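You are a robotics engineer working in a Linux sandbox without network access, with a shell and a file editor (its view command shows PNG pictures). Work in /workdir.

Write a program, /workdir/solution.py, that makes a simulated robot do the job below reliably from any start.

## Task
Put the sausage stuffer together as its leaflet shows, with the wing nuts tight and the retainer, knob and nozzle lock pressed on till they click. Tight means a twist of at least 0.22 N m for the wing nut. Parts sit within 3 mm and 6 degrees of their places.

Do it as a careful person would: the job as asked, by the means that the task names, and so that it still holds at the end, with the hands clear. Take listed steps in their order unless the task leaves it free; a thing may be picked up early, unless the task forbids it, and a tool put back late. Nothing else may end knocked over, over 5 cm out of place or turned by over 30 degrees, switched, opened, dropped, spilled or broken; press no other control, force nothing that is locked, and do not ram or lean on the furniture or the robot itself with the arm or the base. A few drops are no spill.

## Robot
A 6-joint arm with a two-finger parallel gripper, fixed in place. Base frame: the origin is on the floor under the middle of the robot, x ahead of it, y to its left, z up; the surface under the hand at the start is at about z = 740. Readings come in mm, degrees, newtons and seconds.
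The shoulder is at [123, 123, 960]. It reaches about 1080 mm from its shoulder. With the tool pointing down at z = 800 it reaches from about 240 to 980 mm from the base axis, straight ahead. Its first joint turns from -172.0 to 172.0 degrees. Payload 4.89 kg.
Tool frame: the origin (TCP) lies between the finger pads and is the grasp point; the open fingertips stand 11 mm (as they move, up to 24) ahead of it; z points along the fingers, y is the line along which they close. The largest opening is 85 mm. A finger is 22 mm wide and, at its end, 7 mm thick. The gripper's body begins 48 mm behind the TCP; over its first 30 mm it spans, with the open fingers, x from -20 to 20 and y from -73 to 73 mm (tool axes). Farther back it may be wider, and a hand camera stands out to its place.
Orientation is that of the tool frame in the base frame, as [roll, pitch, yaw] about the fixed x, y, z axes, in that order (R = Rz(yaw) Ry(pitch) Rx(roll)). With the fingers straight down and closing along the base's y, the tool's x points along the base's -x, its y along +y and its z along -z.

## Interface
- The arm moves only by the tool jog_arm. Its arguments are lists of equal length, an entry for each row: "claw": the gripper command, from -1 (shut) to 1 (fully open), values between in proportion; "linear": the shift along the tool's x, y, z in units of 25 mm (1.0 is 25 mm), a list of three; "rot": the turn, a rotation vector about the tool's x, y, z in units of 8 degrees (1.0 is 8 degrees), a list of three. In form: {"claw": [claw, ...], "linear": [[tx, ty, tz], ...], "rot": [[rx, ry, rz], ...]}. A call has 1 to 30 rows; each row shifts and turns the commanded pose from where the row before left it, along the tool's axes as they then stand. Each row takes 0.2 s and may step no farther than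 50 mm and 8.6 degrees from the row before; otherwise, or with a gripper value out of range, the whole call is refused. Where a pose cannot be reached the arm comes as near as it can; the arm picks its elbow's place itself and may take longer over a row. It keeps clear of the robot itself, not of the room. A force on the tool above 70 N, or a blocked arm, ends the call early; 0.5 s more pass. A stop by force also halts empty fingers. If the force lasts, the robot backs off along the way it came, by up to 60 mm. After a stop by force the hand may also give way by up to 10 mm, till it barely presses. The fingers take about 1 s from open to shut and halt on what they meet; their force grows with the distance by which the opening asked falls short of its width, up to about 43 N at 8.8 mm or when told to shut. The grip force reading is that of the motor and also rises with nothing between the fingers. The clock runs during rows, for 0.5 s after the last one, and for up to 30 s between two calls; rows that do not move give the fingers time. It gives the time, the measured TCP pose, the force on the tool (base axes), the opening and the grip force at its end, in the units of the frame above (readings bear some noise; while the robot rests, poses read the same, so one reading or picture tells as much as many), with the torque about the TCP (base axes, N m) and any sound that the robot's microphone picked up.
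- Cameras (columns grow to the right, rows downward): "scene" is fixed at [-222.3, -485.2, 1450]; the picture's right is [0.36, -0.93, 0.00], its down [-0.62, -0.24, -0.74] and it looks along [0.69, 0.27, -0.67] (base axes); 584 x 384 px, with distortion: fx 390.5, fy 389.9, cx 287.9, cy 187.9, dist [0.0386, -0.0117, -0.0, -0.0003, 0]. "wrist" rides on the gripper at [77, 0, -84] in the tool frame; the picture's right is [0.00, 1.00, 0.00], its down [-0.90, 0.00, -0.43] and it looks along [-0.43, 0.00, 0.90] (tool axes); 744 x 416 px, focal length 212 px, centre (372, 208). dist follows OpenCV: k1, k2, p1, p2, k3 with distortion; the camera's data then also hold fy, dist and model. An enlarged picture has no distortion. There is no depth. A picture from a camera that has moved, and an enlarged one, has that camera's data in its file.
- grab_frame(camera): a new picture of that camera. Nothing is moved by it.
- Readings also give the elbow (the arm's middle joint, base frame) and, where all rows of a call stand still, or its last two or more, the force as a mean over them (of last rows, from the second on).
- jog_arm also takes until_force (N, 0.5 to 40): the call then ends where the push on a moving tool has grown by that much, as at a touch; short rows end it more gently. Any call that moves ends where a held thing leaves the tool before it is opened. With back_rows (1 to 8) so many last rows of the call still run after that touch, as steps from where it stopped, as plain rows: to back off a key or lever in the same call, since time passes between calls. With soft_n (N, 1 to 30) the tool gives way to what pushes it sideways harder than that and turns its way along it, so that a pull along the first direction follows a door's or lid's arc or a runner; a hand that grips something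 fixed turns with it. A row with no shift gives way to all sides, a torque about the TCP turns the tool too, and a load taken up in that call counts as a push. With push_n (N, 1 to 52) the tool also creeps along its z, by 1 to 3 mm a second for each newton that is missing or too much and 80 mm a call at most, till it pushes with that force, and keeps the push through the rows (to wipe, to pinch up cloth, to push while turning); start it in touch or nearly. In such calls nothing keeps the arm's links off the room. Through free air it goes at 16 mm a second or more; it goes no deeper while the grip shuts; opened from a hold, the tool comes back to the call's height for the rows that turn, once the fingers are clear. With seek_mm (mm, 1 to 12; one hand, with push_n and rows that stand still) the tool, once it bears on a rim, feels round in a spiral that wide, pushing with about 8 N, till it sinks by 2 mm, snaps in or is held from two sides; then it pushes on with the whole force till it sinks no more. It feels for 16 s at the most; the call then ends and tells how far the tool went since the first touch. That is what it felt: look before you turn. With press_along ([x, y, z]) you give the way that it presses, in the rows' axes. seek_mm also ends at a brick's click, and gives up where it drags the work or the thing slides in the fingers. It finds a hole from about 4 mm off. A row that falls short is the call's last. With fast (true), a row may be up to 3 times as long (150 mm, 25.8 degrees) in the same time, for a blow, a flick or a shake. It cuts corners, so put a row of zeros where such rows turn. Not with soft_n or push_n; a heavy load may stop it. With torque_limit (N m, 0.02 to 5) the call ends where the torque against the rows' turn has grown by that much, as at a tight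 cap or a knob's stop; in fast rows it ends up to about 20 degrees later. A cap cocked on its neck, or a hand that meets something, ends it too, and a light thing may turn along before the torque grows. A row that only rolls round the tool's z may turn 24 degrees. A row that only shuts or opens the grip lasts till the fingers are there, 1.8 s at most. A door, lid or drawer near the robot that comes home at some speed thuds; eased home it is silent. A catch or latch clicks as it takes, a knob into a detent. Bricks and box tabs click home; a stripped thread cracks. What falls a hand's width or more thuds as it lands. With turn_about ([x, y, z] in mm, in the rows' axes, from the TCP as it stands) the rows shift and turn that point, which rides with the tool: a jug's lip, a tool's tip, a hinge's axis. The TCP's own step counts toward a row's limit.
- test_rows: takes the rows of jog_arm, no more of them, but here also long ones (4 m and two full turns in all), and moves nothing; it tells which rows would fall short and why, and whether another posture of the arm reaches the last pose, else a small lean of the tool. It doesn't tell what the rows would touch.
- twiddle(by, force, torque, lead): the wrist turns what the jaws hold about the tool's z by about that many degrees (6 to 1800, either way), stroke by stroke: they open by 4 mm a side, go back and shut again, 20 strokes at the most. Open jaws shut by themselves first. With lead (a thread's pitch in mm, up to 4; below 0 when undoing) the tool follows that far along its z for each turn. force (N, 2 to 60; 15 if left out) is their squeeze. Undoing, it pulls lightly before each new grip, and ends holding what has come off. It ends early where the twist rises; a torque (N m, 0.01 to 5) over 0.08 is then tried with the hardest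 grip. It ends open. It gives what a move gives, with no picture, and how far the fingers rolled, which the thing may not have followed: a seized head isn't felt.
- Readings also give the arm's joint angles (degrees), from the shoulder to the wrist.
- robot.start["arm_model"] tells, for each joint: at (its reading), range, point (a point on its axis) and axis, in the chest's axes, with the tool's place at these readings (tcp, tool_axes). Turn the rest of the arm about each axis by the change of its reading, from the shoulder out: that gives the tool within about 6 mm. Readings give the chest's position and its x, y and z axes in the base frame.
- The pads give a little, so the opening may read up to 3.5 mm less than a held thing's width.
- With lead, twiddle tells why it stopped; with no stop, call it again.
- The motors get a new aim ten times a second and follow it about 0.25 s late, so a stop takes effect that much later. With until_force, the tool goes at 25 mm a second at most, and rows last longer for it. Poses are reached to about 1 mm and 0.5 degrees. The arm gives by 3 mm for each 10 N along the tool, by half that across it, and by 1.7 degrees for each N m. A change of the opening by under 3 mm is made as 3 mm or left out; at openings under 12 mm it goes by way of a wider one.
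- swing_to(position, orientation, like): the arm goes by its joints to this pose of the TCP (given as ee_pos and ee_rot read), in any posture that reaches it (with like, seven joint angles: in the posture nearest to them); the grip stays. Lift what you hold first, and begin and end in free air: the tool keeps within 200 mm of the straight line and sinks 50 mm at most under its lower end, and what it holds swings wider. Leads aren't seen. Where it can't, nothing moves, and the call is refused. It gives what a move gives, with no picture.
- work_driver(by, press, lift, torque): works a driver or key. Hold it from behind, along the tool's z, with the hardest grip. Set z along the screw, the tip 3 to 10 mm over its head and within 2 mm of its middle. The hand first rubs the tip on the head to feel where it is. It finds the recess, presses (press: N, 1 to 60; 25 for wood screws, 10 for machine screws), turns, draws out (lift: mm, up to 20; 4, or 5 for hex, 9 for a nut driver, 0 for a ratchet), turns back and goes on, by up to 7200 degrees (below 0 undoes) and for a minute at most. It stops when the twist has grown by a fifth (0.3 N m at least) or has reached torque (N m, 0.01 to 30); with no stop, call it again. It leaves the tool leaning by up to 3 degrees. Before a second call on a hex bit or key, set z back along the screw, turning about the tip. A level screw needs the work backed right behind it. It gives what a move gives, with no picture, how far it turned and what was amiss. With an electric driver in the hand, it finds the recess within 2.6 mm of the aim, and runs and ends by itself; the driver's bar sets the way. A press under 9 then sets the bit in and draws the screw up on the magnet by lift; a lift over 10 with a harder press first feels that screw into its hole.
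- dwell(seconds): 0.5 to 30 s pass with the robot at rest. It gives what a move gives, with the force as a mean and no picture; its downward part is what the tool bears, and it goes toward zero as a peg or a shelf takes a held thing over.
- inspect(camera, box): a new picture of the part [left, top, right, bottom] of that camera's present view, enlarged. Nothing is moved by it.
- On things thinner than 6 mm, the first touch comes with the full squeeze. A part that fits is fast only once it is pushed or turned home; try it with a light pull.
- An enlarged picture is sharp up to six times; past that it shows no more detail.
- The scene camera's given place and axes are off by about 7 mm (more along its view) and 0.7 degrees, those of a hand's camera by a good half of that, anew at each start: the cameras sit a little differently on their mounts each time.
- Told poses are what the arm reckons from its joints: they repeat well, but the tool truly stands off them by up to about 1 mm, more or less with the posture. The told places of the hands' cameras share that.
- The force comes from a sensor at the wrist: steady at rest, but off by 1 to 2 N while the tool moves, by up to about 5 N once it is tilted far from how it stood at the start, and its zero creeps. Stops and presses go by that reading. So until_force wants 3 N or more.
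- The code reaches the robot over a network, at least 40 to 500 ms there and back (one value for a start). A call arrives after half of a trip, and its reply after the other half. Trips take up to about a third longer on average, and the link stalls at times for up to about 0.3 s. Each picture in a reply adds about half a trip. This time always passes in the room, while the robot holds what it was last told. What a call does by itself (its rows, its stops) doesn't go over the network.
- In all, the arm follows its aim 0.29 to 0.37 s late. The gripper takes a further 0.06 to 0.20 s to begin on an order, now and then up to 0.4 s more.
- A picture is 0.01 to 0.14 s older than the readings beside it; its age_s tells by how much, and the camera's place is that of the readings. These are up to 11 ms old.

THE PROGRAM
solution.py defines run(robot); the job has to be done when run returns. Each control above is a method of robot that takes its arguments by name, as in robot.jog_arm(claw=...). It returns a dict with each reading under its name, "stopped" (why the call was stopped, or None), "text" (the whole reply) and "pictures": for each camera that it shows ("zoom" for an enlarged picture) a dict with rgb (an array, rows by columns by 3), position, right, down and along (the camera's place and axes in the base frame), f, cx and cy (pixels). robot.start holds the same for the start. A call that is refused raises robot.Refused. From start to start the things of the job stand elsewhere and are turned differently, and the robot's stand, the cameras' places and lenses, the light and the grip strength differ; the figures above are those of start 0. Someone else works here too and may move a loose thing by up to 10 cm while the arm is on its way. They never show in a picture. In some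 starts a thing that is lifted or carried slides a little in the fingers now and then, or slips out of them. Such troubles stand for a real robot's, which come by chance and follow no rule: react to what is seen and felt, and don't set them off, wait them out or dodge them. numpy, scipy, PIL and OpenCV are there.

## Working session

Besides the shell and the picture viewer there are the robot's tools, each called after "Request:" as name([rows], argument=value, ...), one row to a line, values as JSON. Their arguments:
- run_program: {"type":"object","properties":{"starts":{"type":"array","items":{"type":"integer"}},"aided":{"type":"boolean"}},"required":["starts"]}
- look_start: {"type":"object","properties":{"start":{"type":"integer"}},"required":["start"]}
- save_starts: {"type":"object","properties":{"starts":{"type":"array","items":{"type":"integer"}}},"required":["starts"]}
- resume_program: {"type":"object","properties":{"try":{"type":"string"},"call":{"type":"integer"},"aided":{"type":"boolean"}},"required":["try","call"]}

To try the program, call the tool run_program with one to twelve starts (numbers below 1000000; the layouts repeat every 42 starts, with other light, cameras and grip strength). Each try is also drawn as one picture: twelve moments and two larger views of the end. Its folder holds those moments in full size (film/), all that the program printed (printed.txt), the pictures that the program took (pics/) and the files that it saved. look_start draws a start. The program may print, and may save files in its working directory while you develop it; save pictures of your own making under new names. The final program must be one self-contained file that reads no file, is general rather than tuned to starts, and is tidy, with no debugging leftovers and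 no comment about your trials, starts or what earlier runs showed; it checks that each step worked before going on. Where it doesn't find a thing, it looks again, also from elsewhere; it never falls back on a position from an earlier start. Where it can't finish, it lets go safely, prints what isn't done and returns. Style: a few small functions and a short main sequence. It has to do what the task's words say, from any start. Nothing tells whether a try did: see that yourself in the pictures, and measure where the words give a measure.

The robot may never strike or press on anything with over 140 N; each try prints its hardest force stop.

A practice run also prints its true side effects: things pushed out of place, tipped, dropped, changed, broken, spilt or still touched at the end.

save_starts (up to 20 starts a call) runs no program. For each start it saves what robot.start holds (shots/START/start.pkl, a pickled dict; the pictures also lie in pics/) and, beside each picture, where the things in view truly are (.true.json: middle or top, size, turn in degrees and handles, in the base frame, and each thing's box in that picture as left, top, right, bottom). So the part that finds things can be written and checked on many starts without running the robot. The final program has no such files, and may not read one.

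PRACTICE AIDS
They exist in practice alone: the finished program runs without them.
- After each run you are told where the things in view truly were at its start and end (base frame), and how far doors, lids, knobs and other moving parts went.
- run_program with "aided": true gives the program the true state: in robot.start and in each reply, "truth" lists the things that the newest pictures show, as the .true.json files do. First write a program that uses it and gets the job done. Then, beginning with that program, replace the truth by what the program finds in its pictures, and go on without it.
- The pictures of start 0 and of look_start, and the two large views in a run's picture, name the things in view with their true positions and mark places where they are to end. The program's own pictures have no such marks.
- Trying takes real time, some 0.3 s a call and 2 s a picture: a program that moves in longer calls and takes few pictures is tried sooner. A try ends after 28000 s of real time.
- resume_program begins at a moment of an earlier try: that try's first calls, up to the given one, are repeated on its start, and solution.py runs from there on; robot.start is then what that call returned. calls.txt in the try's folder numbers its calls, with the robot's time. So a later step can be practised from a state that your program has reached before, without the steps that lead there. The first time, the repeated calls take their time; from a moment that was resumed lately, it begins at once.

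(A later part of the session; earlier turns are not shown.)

```bash
cd /workdir/dev; ls; cat src/j_job.py; cat src/k_main.py
```

```text
build.py
cache.txt
conv.py
crops.py
da.py
dc.py
dev1.py
df.py
dims.py
dims2.py
dims3.py
dp.py
drops1.pkl
drops2.pkl
drops3.pkl
drops4.pkl
dv.py
dz.py
e1.py
e2.py
e3.py
e4.py
e5.py
ed.py
f1.py
f10.py
f11.py
f12.py
f2.py
f3.py
f4.py
f5.py
f6.py
f7.py
f8.py
f9.py
geo.py
grip.py
harness.py
lg.py
lib0.py
load.py
m.png
m2.png
mkcache.py
mon.sh
mont.py
names.py
o1.txt
o2.txt
o3.txt
o4.txt
off.py
ortho.py
rs.py
s.png
sheet.py
slips.py
sm.py
src
src_024
src_025
src_026
src_027
src_030
src_033
src_034
stack.py
sv.py
t1.py
t10.py
t11.py
t12.py
t13.py
t14.py
t15.py
t16.py
t17.py
t18.py
t19.py
t2.py
t20.py
t21.py
t22.py
t23.py
t24.py
t25.py
t26.py
t27.py
t28.py
t29.py
t3.py
t30.py
t31.py
t32.py
t33.py
t34.py
t35.py
t36.py
t37.py
t38.py
t39.py
t4.py
t40.py
t41.py
t42.py
t43.py
t44.py
t45.py
t46.py
t47.py
t48.py
t49.py
t5.py
t6.py
t7.py
t8.py
t9.py
tri.py
truth.py
world0.pkl
world1.pkl
world2.pkl
world3.pkl
world4.pkl
world5.pkl
world6.pkl
world7.pkl
world8.pkl
world9.pkl
x_first.py
x_flat.py
x_flip.py
x_nut.py
x_ring.py
x_seek.py
x_self.py
x_servo.py
x_shove.py
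x_steps.py
x_survey.py
x_survey2.py
x_thread.py
x_touch.py


# ---------------------------------------------------------------- working with the fingertips

def touches(point, gap):
    """Tool poses that have the lowest edge of the fingertips at the point."""
    return np.array([frame(point, tool_axes(toward, tilt)) @ frame((-10 * np.sign(tilt), 0, -fingertip(gap)))
                     for toward in range(0, 360, 15) for tilt in range(-54, 55, 6)])


def shove_plan(pilot, part, length=40):
    """The tool pose from which to push the part towards more room and away from the leaflet, and the stroke to make."""
    world, skin = pilot.world, carry(part.pose, part.shape.skin) - part.centre
    ways, floor = np.array([turn(angle * Z)[0] for angle in range(0, 360, 15)]), skin[:, 2].min()
    room = sum(world.gaps(part.centre + length * ways + height * Z, 0, [part], height) for height in (15, 30, 60, 120))
    for way in ways[np.argsort(RANDOM.normal(0, 4, len(ways)) + 25 * ways @ world.base[:3, 1] - room)]:
        slides = [frame(distance * way) for distance in np.linspace(8, length, 5)]
        if world.room([raised(slide @ part.pose, 2) for slide in slides], part.shape.dots, [part]).min() < 0:
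            continue
        spots = lattice((skin @ way).min() - np.arange(-2, 15, 4), (-6, 0, 6), (floor + 1, min(0, floor + 25)))
        tools = np.vstack([touches(part.centre + spot @ (way, np.cross(Z, way), Z), 0) for spot in spots])
        tools = tools[(world.room(tools, tip_balls(0)) > 1) & (world.room(slides[0] @ tools, tip_balls(0)) < 0)]
        tools = tools[world.room(tools, hand_balls(0)) > 1]
        for slide in slides[::2]:
            tools = tools[world.room(slide @ tools, hand_balls(0), [part]) > 0]
        index = easiest(pilot, part, tools, 0, 50, slack=0)[1]
        if index is not None:
            return tools[index], length * way
    raise Trouble(f"there is no way to get at the {part.kind.name}")


def shove(hand, part):
    """Push the part along what it lies on, with the fingers shut."""
    tool, stroke = shove_plan(hand.pilot, part)
    LOG("  shove", hand.world.base[:3, :3].T @ stroke, "tilt", round(angle_between(tool[:3, 2], -Z)))  #dev
    hand.visit(tool)
    hand.reach(tool, 0)
    hand.arm.shift(stroke, stride=4, until_force=8)
    LOG("  shoved", hand.arm.pose[:3, 3] - tool[:3, 3], hand.arm.reading["wrist_force"], hand.arm.reading["stopped"])  #dev
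    part.pose = frame(hand.arm.pose[:3, 3] - tool[:3, 3] - 5 * unit(stroke)) @ part.pose
    hand.arm.shift(-4 * unit(stroke))
    hand.release()
    hand.review(part)


def push(hand, part, seat):
    """Push on the part's top with the fingertips, until it clicks or will bear no more."""
    arm, gap = hand.arm, 20
    tools = touches(carry(part.pose, part.shape.centre * [1, 1, 2]) + 4 * Z, gap)
    index = easiest(hand.pilot, part, tools, gap, hand.world.headway(seat, part.shape.dots, part) + 20)[1]
    if index is None:
        raise Trouble(f"there is no way to press the {part.kind.name}")
    hand.world.tried.append(tools[index])
    hand.hover(tools[index])
    hand.reach(tools[index], gap)
    LOG("  press tilt", round(angle_between(tools[index][:3, 2], -Z)), "cam", round(heading(hand.world.base[:3, :3].T @ tools[index][:3, 0])))  #dev
    for _ in range(25):
        reading = arm.follow([raised(arm.aim, -2)], pause=2)
        LOG("  press", (arm.pose[:3, 3] - tools[index][:3, 3] + 4 * Z).round(1), reading["wrist_force"], arm.gap, reading.get("heard"))  #dev
        if arm.clicked or reading["wrist_force"][2] > 36:
            break
    hand.release()


def press(hand, part, seat):
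    """Make the part snap home. If it stays silent and its ends look alike, it is taken to be upside down."""
    for _ in range(2):
        if not hand.arm.clicked:
            push(hand, part, seat)
    if not hand.arm.clicked:
        if part.kind in REVERSIBLE:
            part.swap_ends()
            part.reversible = False
        raise Trouble(f"the {part.kind.name} does not click")
    part.pose = seat


def tighten(arm):
    """Turn on in small steps. Returns whether the twist has grown well past what counts as tight."""
    return any(arm.roll(3)["torque"][2] > 0.38 for _ in range(20))


def screw(hand, nut, seat):
    """Run the nut down its stud by half turns, and tighten it."""
    arm, above = hand.arm, (fingertip(WINGS.width) + 14.5) * Z
    nut.pose = frame([*seat[:2, 3], nut.pose[2, 3]], nut.pose[:3, :3])
    tool = min((frame(nut.pose[:3, 3] + above, tool_axes(heading(side * nut.pose[:3, 0]))) for side in SIDES),
               key=lambda tool: abs(arm.chain.joints(tool)[5]))
    hand.hover(tool)
    hand.reach(tool, 48)
    for _ in range(22):
        arm.open_to(12, -5)
        if abs(arm.gap - WINGS.width) > 3:
            raise Trouble("the fingers did not get hold of the wing nut")
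        tight = arm.roll(max(10, 90 - arm.joints[5]), 15, push_n=3, torque_limit=0.15)["stopped"] and tighten(arm)
        LOG("  stroke", carry(inverse(hand.world.base), arm.pose[:3, 3]), arm.joints[5], arm.gap, arm.reading["wrist_force"], arm.reading["torque"], arm.reading.get("heard"), tight)  #dev
        nut.pose = frame([*seat[:2, 3], max(seat[2, 3], nut.pose[2, 3] - PITCH / 2)], turn(heading(arm.pose[:3, 0]) * Z))
        if tight:
            hand.release()
            return hand.locate(nut)
        arm.open_to(48)
        if arm.joints[5] > 0:
            arm.roll(-180)
        arm.settle(nut.pose[:3, 3] + above)
    raise Trouble("the wing nut does not get tight")


# ---------------------------------------------------------------- the job

class Step:
    """Put a part of this kind at `place` in the base's frame, in line with the part of kind `on` if given.

    The part stands `proud` of its place until `finish` makes it fast, and may be let go `drop` higher still.
    It counts as being in once it is within `slack` of that height.
    """

    def __init__(self, kind, place, on=None, drop=0, proud=0, slack=2, finish=None, axes=None):
        self.kind, self.place, self.on, self.finish = kind, frame(place, axes), on, finish
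        self.drop, self.proud, self.slack = drop, proud, slack


STEPS = [
    Step(CUP, (0, 0, 0), slack=4),
    Step(GASKET, (0, 0, 31.5), CUP, drop=15.5),
    Step(PLUNGER, (0, 0, 37), CUP),
    Step(SEAL, (0, 0, 45), PLUNGER, drop=1.5),
    Step(RETAINER, (0, 0, 51), PLUNGER, proud=1, finish=press),
    Step(BARREL, (0, 0, 37), CUP, slack=3),
    Step(HEAD, (0, 0, 157)),
    Step(BUSH, (0, 0, 159), HEAD),
    *[Step(WASHER, (side * POST_X, 0, 169), drop=6) for side in SIDES],
    *[Step(NUT, (side * POST_X, 0, 172), proud=7.5, finish=screw) for side in SIDES],
    Step(KNOB, (0, 0, 201), BUSH, proud=1, finish=press),
    Step(STEEL, (0, -50.5, 16), CUP, axes=turn(90 * X)),
    Step(LOCK, (0, -42, 32), CUP, proud=1, slack=3, finish=press),
    Step(WIDE, (-PEG_X, PEG_Y, 0)),
    Step(THIN, (PEG_X, PEG_Y, 0))]


class Job:
    """`detoured` is how many times in a row the present part has been set down to be taken anew."""

    def __init__(self, robot):
        self.hand, self.troubles, self.detoured = Hand(robot), (Trouble, robot.Refused), 0
        self.arm, self.world, self.pilot = self.hand.arm, self.hand.world, self.hand.pilot

    def prepare(self):
        """Find the base and the parts."""
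        if not any(measure_base(self.hand, spot_base(self.hand)) for _ in range(3)):
            raise Trouble("the stuffer's base cannot be made out")
        for x, y in SURVEYS[0][1::-1]:
            survey(self.hand, x, y, (0, 1))
        search(self.hand, self.arm.pose[:3, 3])

    def anchor(self, step):
        return next((part for part in self.world.fitted if part.kind is step.on), None)

    def seat(self, step):
        """Where the step's part is to end."""
        anchor, base = self.anchor(step), self.world.base
        return (levelled(anchor.pose, base[2, 3]) if anchor else base) @ step.place

    def sits(self, part, step, proud):
        """Whether the part is in the step's place, or no more than `proud` above it."""
        seat, axes = self.seat(step), [0, 2] if part.kind in (CUP, HEAD, LOCK) else [2]
        offset = part.centre - carry(seat, part.shape.centre)
        angle = min(max(angle_between(pose[:3, k], seat[:3, k]) for k in axes) for pose in part.kind.variants(part.pose))
        return norm(offset - np.clip(offset[2], 0, proud) * Z) < 3 and angle < 6

    def direct_plan(self, part, step):
        """A plan that brings the part to its place, or None. A part that may drop is let go higher if the fingers need the room."""
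        goal = raised(self.seat(step), step.proud + step.drop)
        if step.kind is NUT:
            return plan_grip(self.pilot, part, [goal @ spin(angle) for angle in range(0, 360, 15)], 3, [WINGS])
        pinches = [pinch for pinch in step.kind.pinches if not pinch.cost]
        plans = (plan_grip(self.pilot, part, step.kind.variants(raised(goal, more)), pinches=pinches)
                 for more in range(3 if step.drop else 1))
        return next(filter(None, plans), None)

    def free_places(self, part):
        """Places on the mats that are far from other things and near the part, the best first."""
        places = np.vstack([carry(mat, lattice(range(-100, 101, 25), range(-60, 116, 25), [0])) for mat in self.world.mats.values()])
        room = np.min([norm((places - other.centre)[:, :2]) - other.shape.reach
                       for other in self.world.parts if other is not part], axis=0)
        overhead = self.world.gaps(places + 150 * Z, 0, [part], 150)
        return places[np.argsort(0.1 * norm(places - part.centre) - np.minimum(room, 80) - overhead)]

    def detours(self, part):
        """Sets of poses at which the part could be set down to be taken anew, the most helpful first."""
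        on_side = [turn(90 * axis) for axis in (X, -X, Y, -Y)] if part.pose[2, 2] < -0.3 else []
        for ways in filter(None, ([np.eye(3)], on_side, [part.kind.variants(part.pose)[0][:3, :3]])):
            rests = [frame(axes=turn(yaw * Z) @ way) @ frame(-part.shape.centre) for way in ways for yaw in range(0, 360, 15)]
            rests = [raised(rest, -carry(rest, part.shape.skin)[:, 2].min()) for rest in rests]
            for place in self.free_places(part)[[0, 6]]:
                yield [frame(place) @ rest for rest in rests
                       if abs(rest[2, 2]) > 0.95 or angle_between(rest[:2, 2], -place[:2]) < 35]

    def plan(self, part, step):
        """A plan that brings the part to its place or else to where it is easier to take, and whether it is the former."""
        self.world.rest(part)
        direct = self.direct_plan(part, step)
        plans = [direct]
        for goals in self.detours(part):
            if any(plan and plan.cost < 12 + 4 * self.detoured for plan in plans):
                break
            plans.append(plan_grip(self.pilot, part, goals))
        if not any(plans):
            raise Cornered(part, "lies where it cannot be gripped")
        best = min(filter(None, plans), key=lambda plan: plan.cost)
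        return best, best is direct

    def move(self, part, step):
        """Take the part to its place, or to where it is easier to take, and see where it has come to rest."""
        hand, tried = self.hand, self.world.tried
        tried.append(self.plan(part, step)[0].pick)
        hand.visit(raised(tried[-1], 40))
        hand.locate(part)
        tried.pop()
        plan, direct = self.plan(part, step)
        LOG("  plan", direct, round(plan.cost, 1), "w", plan.width, "tilt", round(angle_between(plan.pick[:3, 2], -Z)), "origin in tool", (inverse(plan.pick) @ plan.start)[:3, 3])  #dev
        tried += [plan.pick, plan.goal @ inverse(plan.start) @ plan.pick]
        self.detoured = 0 if direct else self.detoured + 1
        hand.take(part, plan)
        hand.bring(plan.goal)
        try:
            hand.lower(plan.goal, step.slack if direct else 8, snug=direct and step.kind is LOCK)
        except Lost as lost:
            print(f"Looking where it fell: {lost}.")
        hand.release()
        part.pose = raised(plan.goal, -step.drop * direct)
        hand.locate(part, 0.4)
        if part.score < 0.55:
            hand.review(part)

    def find(self, step, near):
        """Look for the missing parts: in the step's place if one was lost close to it, and then all over the table."""
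        seat = raised(self.seat(step), step.proud)
        if step.kind in self.world.missing() and norm((near - seat[:3, 3])[:2]) < 60:
            verify(self.hand, Part(step.kind, seat))
        search(self.hand, near)

    def attempt(self, step):
        """Work on the step with the next part of its kind. Returns whether the step is done."""
        seat = self.seat(step)
        if not self.world.loose(step.kind):
            self.find(step, seat[:3, 3])
        if not self.world.loose(step.kind):
            raise Stuck(f"the {step.kind.name} is nowhere to be seen")
        close = [part for part in self.world.loose(step.kind) if norm(part.centre - carry(seat, part.shape.centre)) < 20]
        part = (close or self.world.loose(step.kind))[0]
        if close:
            self.hand.review(part)
        if not self.sits(part, step, step.proud):
            self.move(part, step)
        if step.finish and self.sits(part, step, step.proud):
            step.finish(self.hand, part, seat)
        LOG("  result", self.sits(part, step, 0), (inverse(self.seat(step)) @ part.pose)[:3, 3], round(angle_between(self.seat(step)[:3, 2], part.pose[:3, 2]), 1))  #dev
        if self.sits(part, step, 0):
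            self.world.fitted.append(part)
        return part in self.world.fitted

    def recover(self, step, trouble):
        """Free the hand; then look for a lost part, free a cornered one, or look again at what the step builds on."""
        self.hand.put_back()
        if isinstance(trouble, Cornered):
            shove(self.hand, trouble.part)
        elif isinstance(trouble, Lost) and trouble.part in self.world.loose():
            self.world.parts.remove(trouble.part)
            self.find(step, trouble.part.centre)
        elif self.anchor(step) and not isinstance(trouble, Lost):
            self.hand.review(self.anchor(step))

    def install(self, step, attempts=20, seconds=1500):
        """Fit the step's part, trying again after any trouble."""
        self.world.tried, self.arm.clicked, trouble = [], False, None
        deadline = self.arm.reading["time"] + seconds
        while attempts and self.arm.reading["time"] < deadline:
            attempts -= 1
            try:
                if trouble:
                    self.recover(step, trouble)
                trouble = None
                if self.attempt(step):
                    return
            except self.troubles as fresh:
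                print(f"Trying again: {fresh}.")
                trouble, self.detoured = fresh, 0
        raise Stuck(f"the {step.kind.name} could not be fitted")

    def withdraw(self):
        """Let go, and take the hand well clear."""
        try:
            self.hand.put_back()
        except self.troubles:
            self.hand.release()
        self.arm.follow([self.pilot.within_reach(raised(self.arm.aim, max(0, 1080 - self.arm.aim[2, 3])))], stride=20)


def run(robot):
    job, done = Job(robot), 0
    try:
        job.prepare()
        for step in STEPS:
            job.install(step)
            done += 1
        print("The sausage stuffer is put together.")
    except (Stuck, *job.troubles) as trouble:
        print(f"Stopped: {trouble}. Not fitted: {', '.join(step.kind.name for step in STEPS[done:])}.")
    job.withdraw()
```

```bash
cd /workdir/dev; cat src/a_geometry.py src/b_models.py src/c_arm.py
```

```text
"""Assembles the sausage stuffer in the order of its leaflet.

Lengths are in mm and angles in degrees; a pose is a 4 x 4 matrix in the robot's base frame.
"""
import copy
import functools
import itertools

import cv2
import numpy as np
from scipy.spatial.distance import cdist
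from scipy.spatial.transform import Rotation

X, Y, Z = np.eye(3)
RANDOM = np.random.default_rng(0)
TABLE_TOP, MAT_TOP, PLATE_TOP = 740.0, 750.0, 755.3


class Stuck(Exception):
    """The job cannot be finished."""


class Trouble(Exception):
    """A step did not go as planned."""


class Misplaced(Trouble):
    """Something is wrong with where a part lies."""

    def __init__(self, part, how):
        super().__init__(f"the {part.kind.name} {how}")
        self.part = part


class Lost(Misplaced):
    """A part has to be looked for anew."""


class Cornered(Misplaced):
    """A part has to be pushed into the open before it can be taken."""


# ---------------------------------------------------------------- poses

def turn(vector):
    """Rotation matrix of a rotation vector."""
    return cv2.Rodrigues(np.radians(np.asarray(vector, float)))[0]


def twist(matrix):
    """Rotation vector of a rotation matrix."""
    return Rotation.from_matrix(matrix[:3, :3]).as_rotvec(degrees=True)


def frame(origin=(0, 0, 0), axes=None):
    pose = np.eye(4)
    pose[:3, 3] = origin
    if axes is not None:
        pose[:3, :3] = axes
    return pose


def spin(angle, axis=Z):
    return frame(axes=turn(angle * axis))


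def inverse(pose):
    return frame(-pose[:3, :3].T @ pose[:3, 3], pose[:3, :3].T)


def carry(pose, points):
    return np.asarray(points, float) @ pose[:3, :3].T + pose[:3, 3]


def raised(pose, height):
    return frame(height * Z) @ pose


def levelled(pose, height):
    """The pose set upright at this height."""
    return frame([*pose[:2, 3], height], turn(heading(pose[:3, 0]) * Z))


def norm(vectors):
    return np.linalg.norm(vectors, axis=-1)


def unit(vectors):
    return vectors / (norm(vectors)[..., None] + 1e-12)


def heading(vector):
    return np.degrees(np.arctan2(vector[1], vector[0]))


def tween(poses, step):
    """The poses with others between them, no more than `step` mm or half as many degrees apart."""
    dense = [poses[0]]
    for a, b in zip(poses, poses[1:]):
        shift, rotation = b[:3, 3] - a[:3, 3], twist(inverse(a) @ b)
        shares = np.linspace(0, 1, int(max(norm(shift), 2 * norm(rotation)) / step) + 2)[1:]
        dense += [frame(a[:3, 3] + share * shift, a[:3, :3] @ turn(share * rotation)) for share in shares]
    return dense


def lattice(*ranges):
    """All points with a coordinate from each range."""
    return np.array(list(itertools.product(*ranges)), float)


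def angle_between(a, b):
    return np.degrees(np.arccos(np.clip(unit(a) @ unit(b), -1, 1)))


# ---------------------------------------------------------------- solids
# An edge sample is a row (point, tangent, radius); with a radius it stands for the outline of a rod.

def line_samples(a, b, radius, step):
    a, b = np.array(a, float), np.array(b, float)
    count = max(1, round(norm(b - a) / step))
    points = a + np.outer((np.arange(count) + 0.5) / count, b - a)
    sides = (radius, -radius) if radius else (0,)
    return np.vstack([np.c_[points, np.tile([*unit(b - a), r], (count, 1))] for r in sides])


def circle_samples(centre, radius, step):
    count = max(8, round(2 * np.pi * radius / step))
    angle = (np.arange(count) + 0.5) * 2 * np.pi / count
    c, s, zero = np.cos(angle), np.sin(angle), np.zeros(count)
    return np.c_[np.asarray(centre) + radius * np.c_[c, s, zero], -s, c, zero, zero]


class Tube:
    """An upright cylinder. It may have a bore with a chamfered `mouth`, and bevels (width, height) at top and foot."""

    def __init__(self, radius, bottom, top, bore=0, at=(0, 0), bevel=(0, 0), foot=(0, 0), mouth=0):
        self.radius, self.bottom, self.top = radius, bottom, top
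        self.bore, self.at, self.bevel, self.foot, self.mouth = bore, at, bevel, foot, mouth

    def distance(self, points):
        r, z = np.hypot(points[..., 0] - self.at[0], points[..., 1] - self.at[1]), points[..., 2]
        a = np.maximum(r - self.radius, self.bore - r) if self.bore else r - self.radius
        b = np.maximum(self.bottom - z, z - self.top)
        gap = np.hypot(np.maximum(a, 0), np.maximum(b, 0)) + np.minimum(np.maximum(a, b), 0)
        for (width, height), beyond in ((self.bevel, z - self.top), (self.foot, self.bottom - z)):
            if width:
                gap = np.maximum(gap, ((r - self.radius + width) * height + beyond * width) / np.hypot(width, height))
        return np.maximum(gap, (self.bore + self.mouth - r + b) / np.sqrt(2)) if self.mouth else gap

    def edges(self, step):
        low, high = self.bottom + self.foot[1], self.top - self.bevel[1]
        rings = {(self.radius, low), (self.radius, high), (self.radius - self.foot[0], self.bottom),
                 (self.radius - self.bevel[0], self.top), (self.bore, self.bottom + self.mouth),
                 (self.bore, self.top - self.mouth), *((self.bore + self.mouth, z) for z in (self.bottom, self.top))}
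        sides = line_samples([*self.at, low], [*self.at, high], self.radius, step)
        return np.vstack([sides] + [circle_samples([*self.at, z], r, step) for r, z in sorted(rings) if r])


class Block:
    """A box over three ranges, its edges rounded by `soft`."""

    def __init__(self, xs, ys, zs, soft=0):
        low, high = np.sort([xs, ys, zs]).T
        self.centre, self.half, self.soft = (low + high) / 2, (high - low) / 2 - soft, soft

    def distance(self, points):
        q = np.abs(points - self.centre) - self.half
        return norm(np.maximum(q, 0)) + np.minimum(q.max(-1), 0) - self.soft

    def edges(self, step):
        lines = []
        for axis, signs in itertools.product(range(3), itertools.product((-1, 1), repeat=2)):
            ends = [self.centre + self.half * np.insert(signs, axis, end) for end in (-1, 1)]
            lines.append(line_samples(*ends, self.soft, step))
        return np.vstack(lines)


class Shape:
    """A union of solids; `marks` are further level circles (centre, radius) that show on it."""

    def __init__(self, *solids, marks=(), step=1.5):
        self.solids = solids
        samples = np.vstack([s.edges(step) for s in solids])
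        samples = np.vstack([samples[~self.seams(samples)]] + [circle_samples(*m, step) for m in marks])
        self.points, self.tangents, self.radii = samples[:, :3], samples[:, 3:6], samples[:, 6]
        self.skin = np.vstack([self.outline(eye)[0] for eye in 1e4 * np.array([X + Z, Y + Z])])
        low, high = self.skin.min(0), self.skin.max(0)
        self.centre, self.reach = (low + high) / 2, norm(high - low) / 2
        length = (high - low).max()
        shares = np.linspace(-0.5, 0.5, 2 * int(length // 60) + 3)[1::2]
        self.spine = self.centre + np.outer(shares, length * np.eye(3)[(high - low).argmax()])
        scatter = RANDOM.uniform(low, high, (2000, 3))
        self.core = scatter[self.distance(scatter) < -0.5][:100]
        dots = np.vstack([self.skin[::5], np.linspace(0, 2 * self.centre[2] * Z, 12)])
        self.dots = np.c_[dots, np.ones(len(dots))]

    def distance(self, points):
        return np.min([s.distance(points) for s in self.solids], axis=0)

    def squashed(self, factor):
        """This shape, made narrower along y."""
        other, scale = copy.copy(self), np.array([1, factor, 1])
        other.points, other.tangents, other.core = self.points * scale, unit(self.tangents * scale), self.core * scale
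        other.distance = lambda points: self.distance(points / scale)
        return other

    def seams(self, samples):
        """Which edge samples lie buried, or where one solid runs smoothly into the next."""
        across = unit(np.cross(samples[:, 3:6], (0.31, 0.53, 0.79)))
        probes = [np.cos(a) * across + np.sin(a) * np.cross(samples[:, 3:6], across) for a in np.arange(32) * np.pi / 16]
        inside = (self.distance(samples[:, :3] + 0.3 * np.array(probes)) < 0).mean(0)
        return (samples[:, 6] == 0) & ((np.abs(inside - 0.5) < 0.07) | (inside > 0.9))

    def outline(self, eye, pick=slice(None)):
        """Points and tangents of the edges as they lie for a viewer at `eye`."""
        points, tangents, radii = self.points[pick], self.tangents[pick], self.radii[pick, None]
        toward = eye - points
        toward -= tangents * (toward * tangents).sum(-1, keepdims=True)
        far = norm(toward)[..., None] + 1e-9
        sine = np.clip(radii / far, -1, 1)
        aside = sine * toward + np.sqrt(1 - sine ** 2) * np.cross(tangents, toward)
        return points + radii * aside / far, tangents

    def hides(self, points, eye):
        """Which of the points this shape hides from `eye`."""
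        rays, depth = unit(eye - points), np.full(len(points), 0.7)
        nearest = ((self.centre - points) * rays).sum(1)
        end = np.minimum(norm(eye - points), nearest + self.reach)
        hidden = np.zeros(len(points), bool)
        live = np.flatnonzero(norm(points + rays * nearest[:, None] - self.centre) < self.reach + 1)
        while len(live):
            gap = self.distance(points[live] + rays[live] * depth[live, None])
            hidden[live] = gap < -0.1
            depth[live] += np.maximum(gap, 0) + 0.8 + 0.02 * depth[live]
            live = live[~hidden[live] & (depth[live] < end[live])]
        return hidden

    @functools.cache
    def facing(self, direction):
        """Indices of some edge samples that show from far off in this direction."""
        eye = self.centre + 400 * unit(np.array(direction, float))
        points, tangents = self.outline(eye)
        keep = np.flatnonzero(np.abs(tangents @ unit(eye - self.centre)) < 0.9)
        keep = RANDOM.permutation(keep)[:400]
        return keep[~self.hides(points[keep], eye)][:70]


# ---------------------------------------------------------------- the kit
# The base's frame lies on its plate between the posts: x to the right, y to the back, z up.

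SIDES = (1, -1)
POST_X, PEG_X, PEG_Y, PITCH = 62, 82, -73, 1.25
CHAMFERS = dict(bevel=(0.4, 0.4), foot=(0.4, 0.4), mouth=0.7)
BASE = Shape(Block((-110, 110), (-105, 55), (-12.5, 0), 3),
             *[Tube(6.4, 0, 156.3, at=(s * POST_X, 0), bevel=(0.5, 0.5)) for s in SIDES],
             *[Tube(3.9, 156.3, 184.5, at=(s * POST_X, 0), bevel=(0.8, 0.8)) for s in SIDES],
             Tube(6.55, 0, 20.5, at=(-PEG_X, PEG_Y), bevel=(1.2, 1.2)),
             Tube(3.45, 0, 20.5, at=(PEG_X, PEG_Y), bevel=(1.2, 1.2)), step=3)
MAT = Shape(Block((-130, 130), (-165, 165), (-10, 0), 1), Block((-130, 130), (159, 165), (-10, 15), 1), step=6)
RAILS = Shape(*[Block((x - 9.5, x + 9.5), (-146, -84), (0, 8)) for x in (-86, 0)], step=50)
STANDS = Shape(*[Tube(8, 0, 8, at=(x, -126)) for x in (-91, -21)], Block((69, 101), (-112, -103), (0, 13)), step=50)
TABLE = Shape(Block((-900, 900), (-255, 600), (-60, 0)), step=1000)
LEAFLET = Shape(Block((-225, 225), (-10, 20), (-10, 305)), step=500)
LEAFLET_POSE = frame((0, 128, -15), turn(-25 * X))


class Pinch:
    """Two opposite faces of a part, `width` apart, that reach from `low` to `high` along z.

    The fingers close along y, turned to one of the `headings`, and touch `skew` to either side of the z axis.
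    These axes are the part's own unless `seat` gives others. A pinch with a `cost` is a makeshift.
    """

    def __init__(self, width, low, high, headings=(0,), seat=np.eye(4), skew=0, cost=0):
        self.width, self.low, self.high, self.headings = width, low, high, headings
        self.seat, self.skew, self.cost = seat, skew, cost


def endwise(bottom, top, reach, at):
    """A pinch along a part's axis, on faces that reach either way along its x from the place `at`."""
    return Pinch(top - bottom, -reach, reach, (0, 180), frame([*at, (bottom + top) / 2], np.array([Y, Z, X]).T))


class Kind:
    """A kind of part, its origin in the middle of its underside.

    `symmetry` is the turn about z that leaves it the same (0 for a round part), `tilts` are the turns about x
    at which it commonly rests, and a `soft` part squashes in the fingers.
    """

    def __init__(self, name, paint, shape, pinches, symmetry=0, tilts=(0,), count=1, soft=False):
        self.name, self.paint, self.shape, self.pinches = name, paint, shape, pinches
        self.symmetry, self.tilts, self.count, self.soft = symmetry, tilts, count, soft

    def variants(self, pose):
        """The poses at which the part would look the same."""
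        if not self.symmetry:
            pose = pose @ spin(heading(pose[2, :2]))
        return [pose @ spin(angle) for angle in range(0, 360, self.symmetry or 15)]


def nozzle(name, radius, length, tilts):
    shape = Shape(Tube(15, 0, 3, radius - 2.1), Tube(radius, 3, length, radius - 2.1))
    return Kind(name, "grey", shape, [Pinch(2 * radius, 3, length)], tilts=tilts)


CUP = Kind("outlet cup", "grey", Shape(
    Tube(29.3, 0, 32), Tube(29.3, 32, 48, 26.8), Block((-18.7, 18.7), (-49.5, -20), (0, 31.5)),
    *[Block((s * 16, s * 18.7), (-58, -49.5), (0, 31.5)) for s in SIDES],
    *[Block((s * 11, s * 18.7), (-58, -54.5), (0, 31.5)) for s in SIDES],
    Tube(3, 31.5, 43, at=(0, -42), bevel=(0.7, 0.7)), marks=[((0, 0, 32), 10.9)]),
    [Pinch(58.6, 0, 48, range(0, 360, 15))], symmetry=360)
GASKET = Kind("gasket", "red", Shape(Tube(26, 0, 5, 17)), [Pinch(52, 0, 5)], soft=True)
PLUNGER = Kind("plunger", "grey", Shape(Tube(23, 0, 8), Tube(14, 8, 12.3), Tube(6, 12.3, 178, bevel=(1.3, 1.3))),
               [Pinch(12, 13, 176)], tilts=(0, 96))
SEAL = Kind("piston seal", "blue", Shape(Tube(23, 0, 6, 14.5)), [Pinch(46, 0, 6)], soft=True)
RETAINER = Kind("retainer disc", "grey", Shape(Tube(22, 0, 11, 6.2, bevel=(1.7, 1.7), foot=(1.7, 1.7))),
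                [Pinch(44, 1.7, 9.3)], tilts=(0, 24))
BARREL = Kind("barrel", "mirror", Shape(Tube(26, 0, 120, 23.4, mouth=0.9)), [Pinch(52, 0, 120)], tilts=(0, 90))
HEAD = Kind("cross head", "red", Shape(Block((-78, 78), (-24, 24), (0, 12)), marks=[
    ((0, 0, 12), 10.1), *[((s * POST_X, 0, 12), 4.6) for s in SIDES]]),
    [Pinch(48, 0, 12, seat=frame(x * X), cost=abs(x) / 10) for x in (0, 18, -18, 36, -36, 54, -54)], symmetry=180)
BUSH = Kind("guide bush", "yellow", Shape(Tube(9.55, 0, 10, 6.4), Tube(15, 10, 21, 6.4, **CHAMFERS)),
            [Pinch(30, 10, 21)], tilts=range(0, 181, 30))
WASHER = Kind("washer", "grey", Shape(Tube(12, 0, 3, 4.4, **CHAMFERS), step=1), [Pinch(24, 0, 3)], count=2)
WINGS = Pinch(5, -10, 10, seat=frame(17 * Z, turn(90 * Y)))
NUT = Kind("wing nut", "grey", Shape(Tube(8.5, 0, 11.5, 4.4, mouth=0.7), *[
    Block((s * 6.2, s * 18.7), (-2.5, 2.5), (3.8, 20.4), 1.6) for s in SIDES], step=1),
    [WINGS, Pinch(38, 4, 20, (-18, -13, -9, 0, 9, 13, 18), spin(90), skew=1), endwise(0, 20.4, 10, (0, 0)),
     endwise(0, 11.5, 4, (0, 6.5)), endwise(3.8, 20.4, 4, (13.5, 0))],
    symmetry=180, tilts=(0, 90), count=2)
KNOB = Kind("palm knob", "grey", Shape(Tube(12.75, 0, 19), Tube(21, 19, 37, bevel=(7, 6))), [Pinch(42, 19, 31)],
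            tilts=(0, 65, 90))
STEEL = nozzle("steel nozzle", 8.3, 75, (85, 100))
LOCK = Kind("nozzle lock", "yellow", Shape(Block((-19, 19), (-16, 9), (0, 16)), marks=[((0, 0, z), 3.3) for z in (0, 16)]),
            [Pinch(38, 0, 16, (90, 270), frame(-3.5 * Y)), Pinch(25, 0, 16, (0, 180), frame(-3.5 * Y))], symmetry=360)
WIDE = nozzle("wide nozzle", 9.5, 85, (0, 94))
THIN = nozzle("thin nozzle", 6.2, 65, (0, 98))
KINDS = (CUP, GASKET, PLUNGER, SEAL, RETAINER, BARREL, HEAD, BUSH, WASHER, NUT, KNOB, STEEL, LOCK, WIDE, THIN)
LEDGES = {CUP: [(0, 0, 38), (0, 0, 52)], HEAD: [(x, 0, 19) for x in (-48, 0, 48)]}
SLIGHT = GASKET, SEAL, WASHER, NUT  # so low that the fingertips feel for what they lie on
SLIDING = BARREL, HEAD  # rub as they go into their places
REVERSIBLE = GASKET, SEAL, RETAINER, BARREL, HEAD, WASHER, LOCK  # look the same upside down
# Half turns (axis, pivot) after which a part looks much the same although it is the wrong way round.
HALF_TURNS = {BUSH: (X, 15.5 * Z), KNOB: (X, 25 * Z), NUT: (X, 12.1 * Z), LOCK: (Z, LOCK.shape.centre)}


# ---------------------------------------------------------------- the gripper, in the tool's frame

CAMERA_MOUNT = frame((77, 0, -84.2), turn(90 * Z) @ turn(-25.5 * X))


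def fingertip(gap):
    """How far the fingertips stand ahead of the TCP at this opening."""
    return np.sqrt(57.15 ** 2 - (gap / 2 - 5.2) ** 2) - 32.7


def finger_shape(gap):
    """The fingers as they block the hand camera's view."""
    tip, inner = fingertip(gap), gap / 2
    pads = [Block((-12, 12), (s * (inner - 0.5), s * (inner + 8)), (tip - 38, tip + 1)) for s in SIDES]
    backs = [Block((-9, 9), (s * (inner + 6), s * (inner + 15)), (tip - 40, tip - 5)) for s in SIDES]
    links = [Block((-18, 18), (s * inner, s * 75), (-90, tip - 36)) for s in SIDES]
    return Shape(*pads, *backs, *links, Block((-21, 21), (-45, 45), (-90, -46)), step=50)


def balls(xs, ys, zs, radius):
    centres = lattice(xs, ys, zs)
    return np.c_[centres, np.full(len(centres), radius)]


def tip_balls(gap):
    """Balls (centre, radius) along the edges of the fingertips."""
    return balls((-9.5, -3, 3, 9.5), np.outer(SIDES, (gap / 2 + 1.5, gap / 2 + 5.5)).ravel(), [fingertip(gap) - 1.5], 1.5)


@functools.cache
def hand_balls(gap):
    """Balls (centre, radius) that fill the hand at this opening, with some room to spare round its body."""
    tip, inner = fingertip(gap), gap / 2
    knuckle, joint = np.array([inner + 7.5, tip - 43.5]), np.array([inner + 25.5, tip - 50.5])
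    bars = np.vstack([np.linspace(knuckle, (13, -88), 4), np.linspace(joint, (55 + gap / 12, -65 - 0.28 * gap), 4)])
    half = np.vstack([
        balls((-7.5, -2.5, 2.5, 7.5), [inner + 3.5], tip - np.linspace(3.5, 34, 6), 3.5),
        balls((-3.5, 3.5), [inner + 9.5], tip - np.linspace(10.5, 34, 4), 4.5),
        *[balls((-11, 0, 11), [y], [z], 9.5) for y, z in bars],
        balls((-10, 10), [7], [-57], 12), balls([0], [20], [-80], 26), balls([-45], [7], (-92, -105, -118), 15),
        balls([82], [8], (-99, -104), 20), balls([52], [0], [-119], 14), balls([0], [0], range(-125, -240, -25), 42)])
    return np.vstack([tip_balls(gap), half, half * [1, -1, 1, 1]])


# ---------------------------------------------------------------- the arm

class Chain:
    """Kinematics of the arm in its elbow-up posture, with the lengths taken from the arm model."""

    def __init__(self, start):
        model = start["arm_model"]
        points = np.array(model["point"]) + start["chest position"]
        side = np.array(model["axis"][1])
        flat = points - np.outer(points @ side, side)
        self.root, self.offset = points[0], (points[5] - points[0]) @ side
        self.upper, self.fore = norm(flat[3] - flat[1]), norm(flat[4] - flat[3])
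        wrist = points[5] + np.array(model["axis"][5]) * ((points[6] - points[5]) @ model["axis"][5])
        self.link = norm(wrist - points[5])
        self.tool = norm(np.add(model["tcp"], start["chest position"]) - wrist)
        self.limits = np.delete(np.array(model["range"], float), 2, axis=0)

    def joints(self, pose):
        """Joint angles that reach the pose, or None."""
        x_axis, z_axis = pose[:3, 0], pose[:3, 2]
        wrist = pose[:3, 3] - self.tool * z_axis - self.root
        square = wrist[0] ** 2 + wrist[1] ** 2 - self.offset ** 2
        if square < 100 ** 2:
            return None
        base = heading(wrist) - heading([np.sqrt(square), self.offset])
        out, side = turn(base * Z).T[:2]
        link = unit(np.cross(z_axis, side))
        ahead, up = np.sqrt(square) - self.link * link @ out, wrist[2] - self.link * link[2]
        cosine = (ahead ** 2 + up ** 2 - self.upper ** 2 - self.fore ** 2) / (2 * self.upper * self.fore)
        if abs(cosine) > 1:
            return None
        bend = np.arccos(cosine)
        shoulder = heading([up, ahead]) - heading([self.upper + self.fore * cosine, self.fore * np.sin(bend)])
        elbow = np.degrees(bend)
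        return np.array([base, shoulder, elbow, shoulder + elbow - heading([link @ out, -link[2]]),
                         90 + heading([z_axis @ np.cross(side, link), -z_axis @ side]),
                         heading([-link @ x_axis, -np.cross(z_axis, link) @ x_axis])])

    def links(self, joints):
        """The tool's pose, and the places of the shoulder, the elbow and the three wrist joints."""
        base, shoulder, elbow, pitch, yaw, roll = joints
        axes = turn(base * Z)
        elbow_at = self.root + axes @ turn(shoulder * Y) @ (self.upper * Z)
        first = elbow_at + axes @ turn((shoulder + elbow) * Y) @ (self.fore * Z)
        second = first + self.offset * axes[:, 1]
        axes = axes @ turn((shoulder + elbow - pitch) * Y)
        third = second + self.link * axes[:, 0]
        axes = axes @ turn((90 - yaw) * X) @ turn(180 * Y) @ turn(roll * Z)
        return frame(third + self.tool * axes[:, 2], axes), np.array([self.root, elbow_at, first, second, third])


class Arm:
    """Moves the tool through poses.

    `aim` is the pose last commanded, `load` the part held at `hold`, and `clicked` whether something has snapped home.
    """

    def __init__(self, robot):
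        self.robot, self.chain, self.claw = robot, Chain(robot.start), 1.0
        self.load, self.hold, self.clicked = None, None, False
        self.note(robot.start)
        self.aim = self.pose

    def note(self, reading):
        self.reading, self.gap = reading, reading["finger_gap"]
        self.pose = frame(reading["ee_pos"], Rotation.from_euler("xyz", reading["ee_rot"], degrees=True).as_matrix())
        self.joints = np.delete(reading["joint angles"], 2)
        self.clicked |= "snap" in str(reading.get("heard"))
        if self.load:
            self.load.pose = self.pose @ self.hold
            if "left the tool" in (reading["stopped"] or ""):
                self.aim = self.pose
                raise Lost(self.unload(), "slipped out of the fingers")
        return reading

    def unload(self):
        """Take note that the part is held no longer. Returns the part."""
        part, self.load = self.load, None
        part.shape = part.kind.shape
        return part

    @staticmethod
    def steps(start, poses, stride, swing=8.0):
        """Rows (shift, turn) that lead straight from pose to pose."""
        rows = []
        for end in poses:
            shift, rotation = end[:3, 3] - start[:3, 3], twist(inverse(start) @ end)
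            count = int(np.ceil(max(norm(shift) / stride, norm(rotation) / swing, 0.1)))
            rows += [((start[:3, :3] @ turn(rotation * i / count)).T @ shift / count, rotation / count)
                     for i in range(count)]
            start = end
        return rows

    def arguments(self, rows):
        return dict(claw=[self.claw] * len(rows), linear=[(shift / 25).tolist() for shift, _ in rows],
                    rot=[(rotation / 8).tolist() for _, rotation in rows])

    def follow(self, poses, stride=48.0, pause=0, **options):
        """Go through the poses, then stand for `pause` rows. Returns the last reading."""
        rows = self.steps(self.aim, poses, stride) + [(0 * Z, 0 * Z)] * pause
        for first in range(0, len(rows), 30):
            self.note(self.robot.jog_arm(**self.arguments(rows[first:first + 30]), **options))
            if self.reading["stopped"]:
                break
        self.aim = poses[-1] if poses else self.aim
        miss = inverse(self.aim) @ self.pose
        if self.reading["stopped"] or norm(miss[:3, 3]) > 3 or norm(twist(miss)) > 1.5:
            self.aim = self.pose
        return self.reading

    def shift(self, offset, **options):
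        """Move by the offset from where the tool really is."""
        self.aim = frame(self.pose[:3, 3], self.aim[:3, :3])
        return self.follow([frame(offset) @ self.aim], **options)

    def settle(self, place, point=0 * Z):
        """Bring a point that rides with the tool as near to the place as the arm's small steps allow."""
        for tolerance in (0.3, 0.4, 0.5, 0.6):
            miss = place - carry(self.pose, point)
            if norm(miss * [1, 1, 0.7]) > tolerance:
                self.shift(miss, pause=2)

    def roll(self, angle, swing=23.0, **options):
        """Turn the tool about its own z."""
        self.aim = self.aim @ spin(angle)
        self.note(self.robot.jog_arm(**self.arguments(self.steps(np.eye(4), [spin(angle / 2), spin(angle)], 1, swing)), **options))
        self.aim = self.pose if self.reading["stopped"] else frame(self.pose[:3, 3], self.aim[:3, :3])
        return self.reading

    def can_follow(self, poses):
        """Whether the robot itself sees no bar to going through the poses."""
        keep = np.unique(np.linspace(0, len(poses) - 1, min(len(poses), 30)).round().astype(int))
        rows = self.steps(self.aim, [poses[i] for i in keep], 1e4, 360)
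        return "would fall short" not in self.robot.test_rows(**self.arguments(rows))

    def sweep(self, start, end):
        """Poses on the way from start to end with all joints turning evenly."""
        a, b = self.chain.joints(start), self.chain.joints(end)
        count = int(np.ceil(max(norm(end[:3, 3] - start[:3, 3]) / 40, np.abs(b - a).max() / 7, 1)))
        while True:
            poses = [self.chain.links(a + (b - a) * (i + 1) / count)[0] for i in range(count)]
            if len(self.steps(start, poses, 48)) == count:
                return poses
            count += 1

    def open_to(self, *gaps):
        """Bring the fingers to each of these openings in turn."""
        claws, still = np.clip(np.array(gaps) / 42.6 - 1, -1, 1).tolist(), [[0, 0, 0]] * len(gaps)
        self.claw = claws[-1]
        return self.note(self.robot.jog_arm(claw=claws, linear=still, rot=still))

    def grip(self, width):
        """Shut on a thing of this width, in small steps so as not to flick it away."""
        return self.open_to(*[gap for gap in width + np.array([6.5, 3, -0.5, -4]) if gap > 12], width - 10)
```

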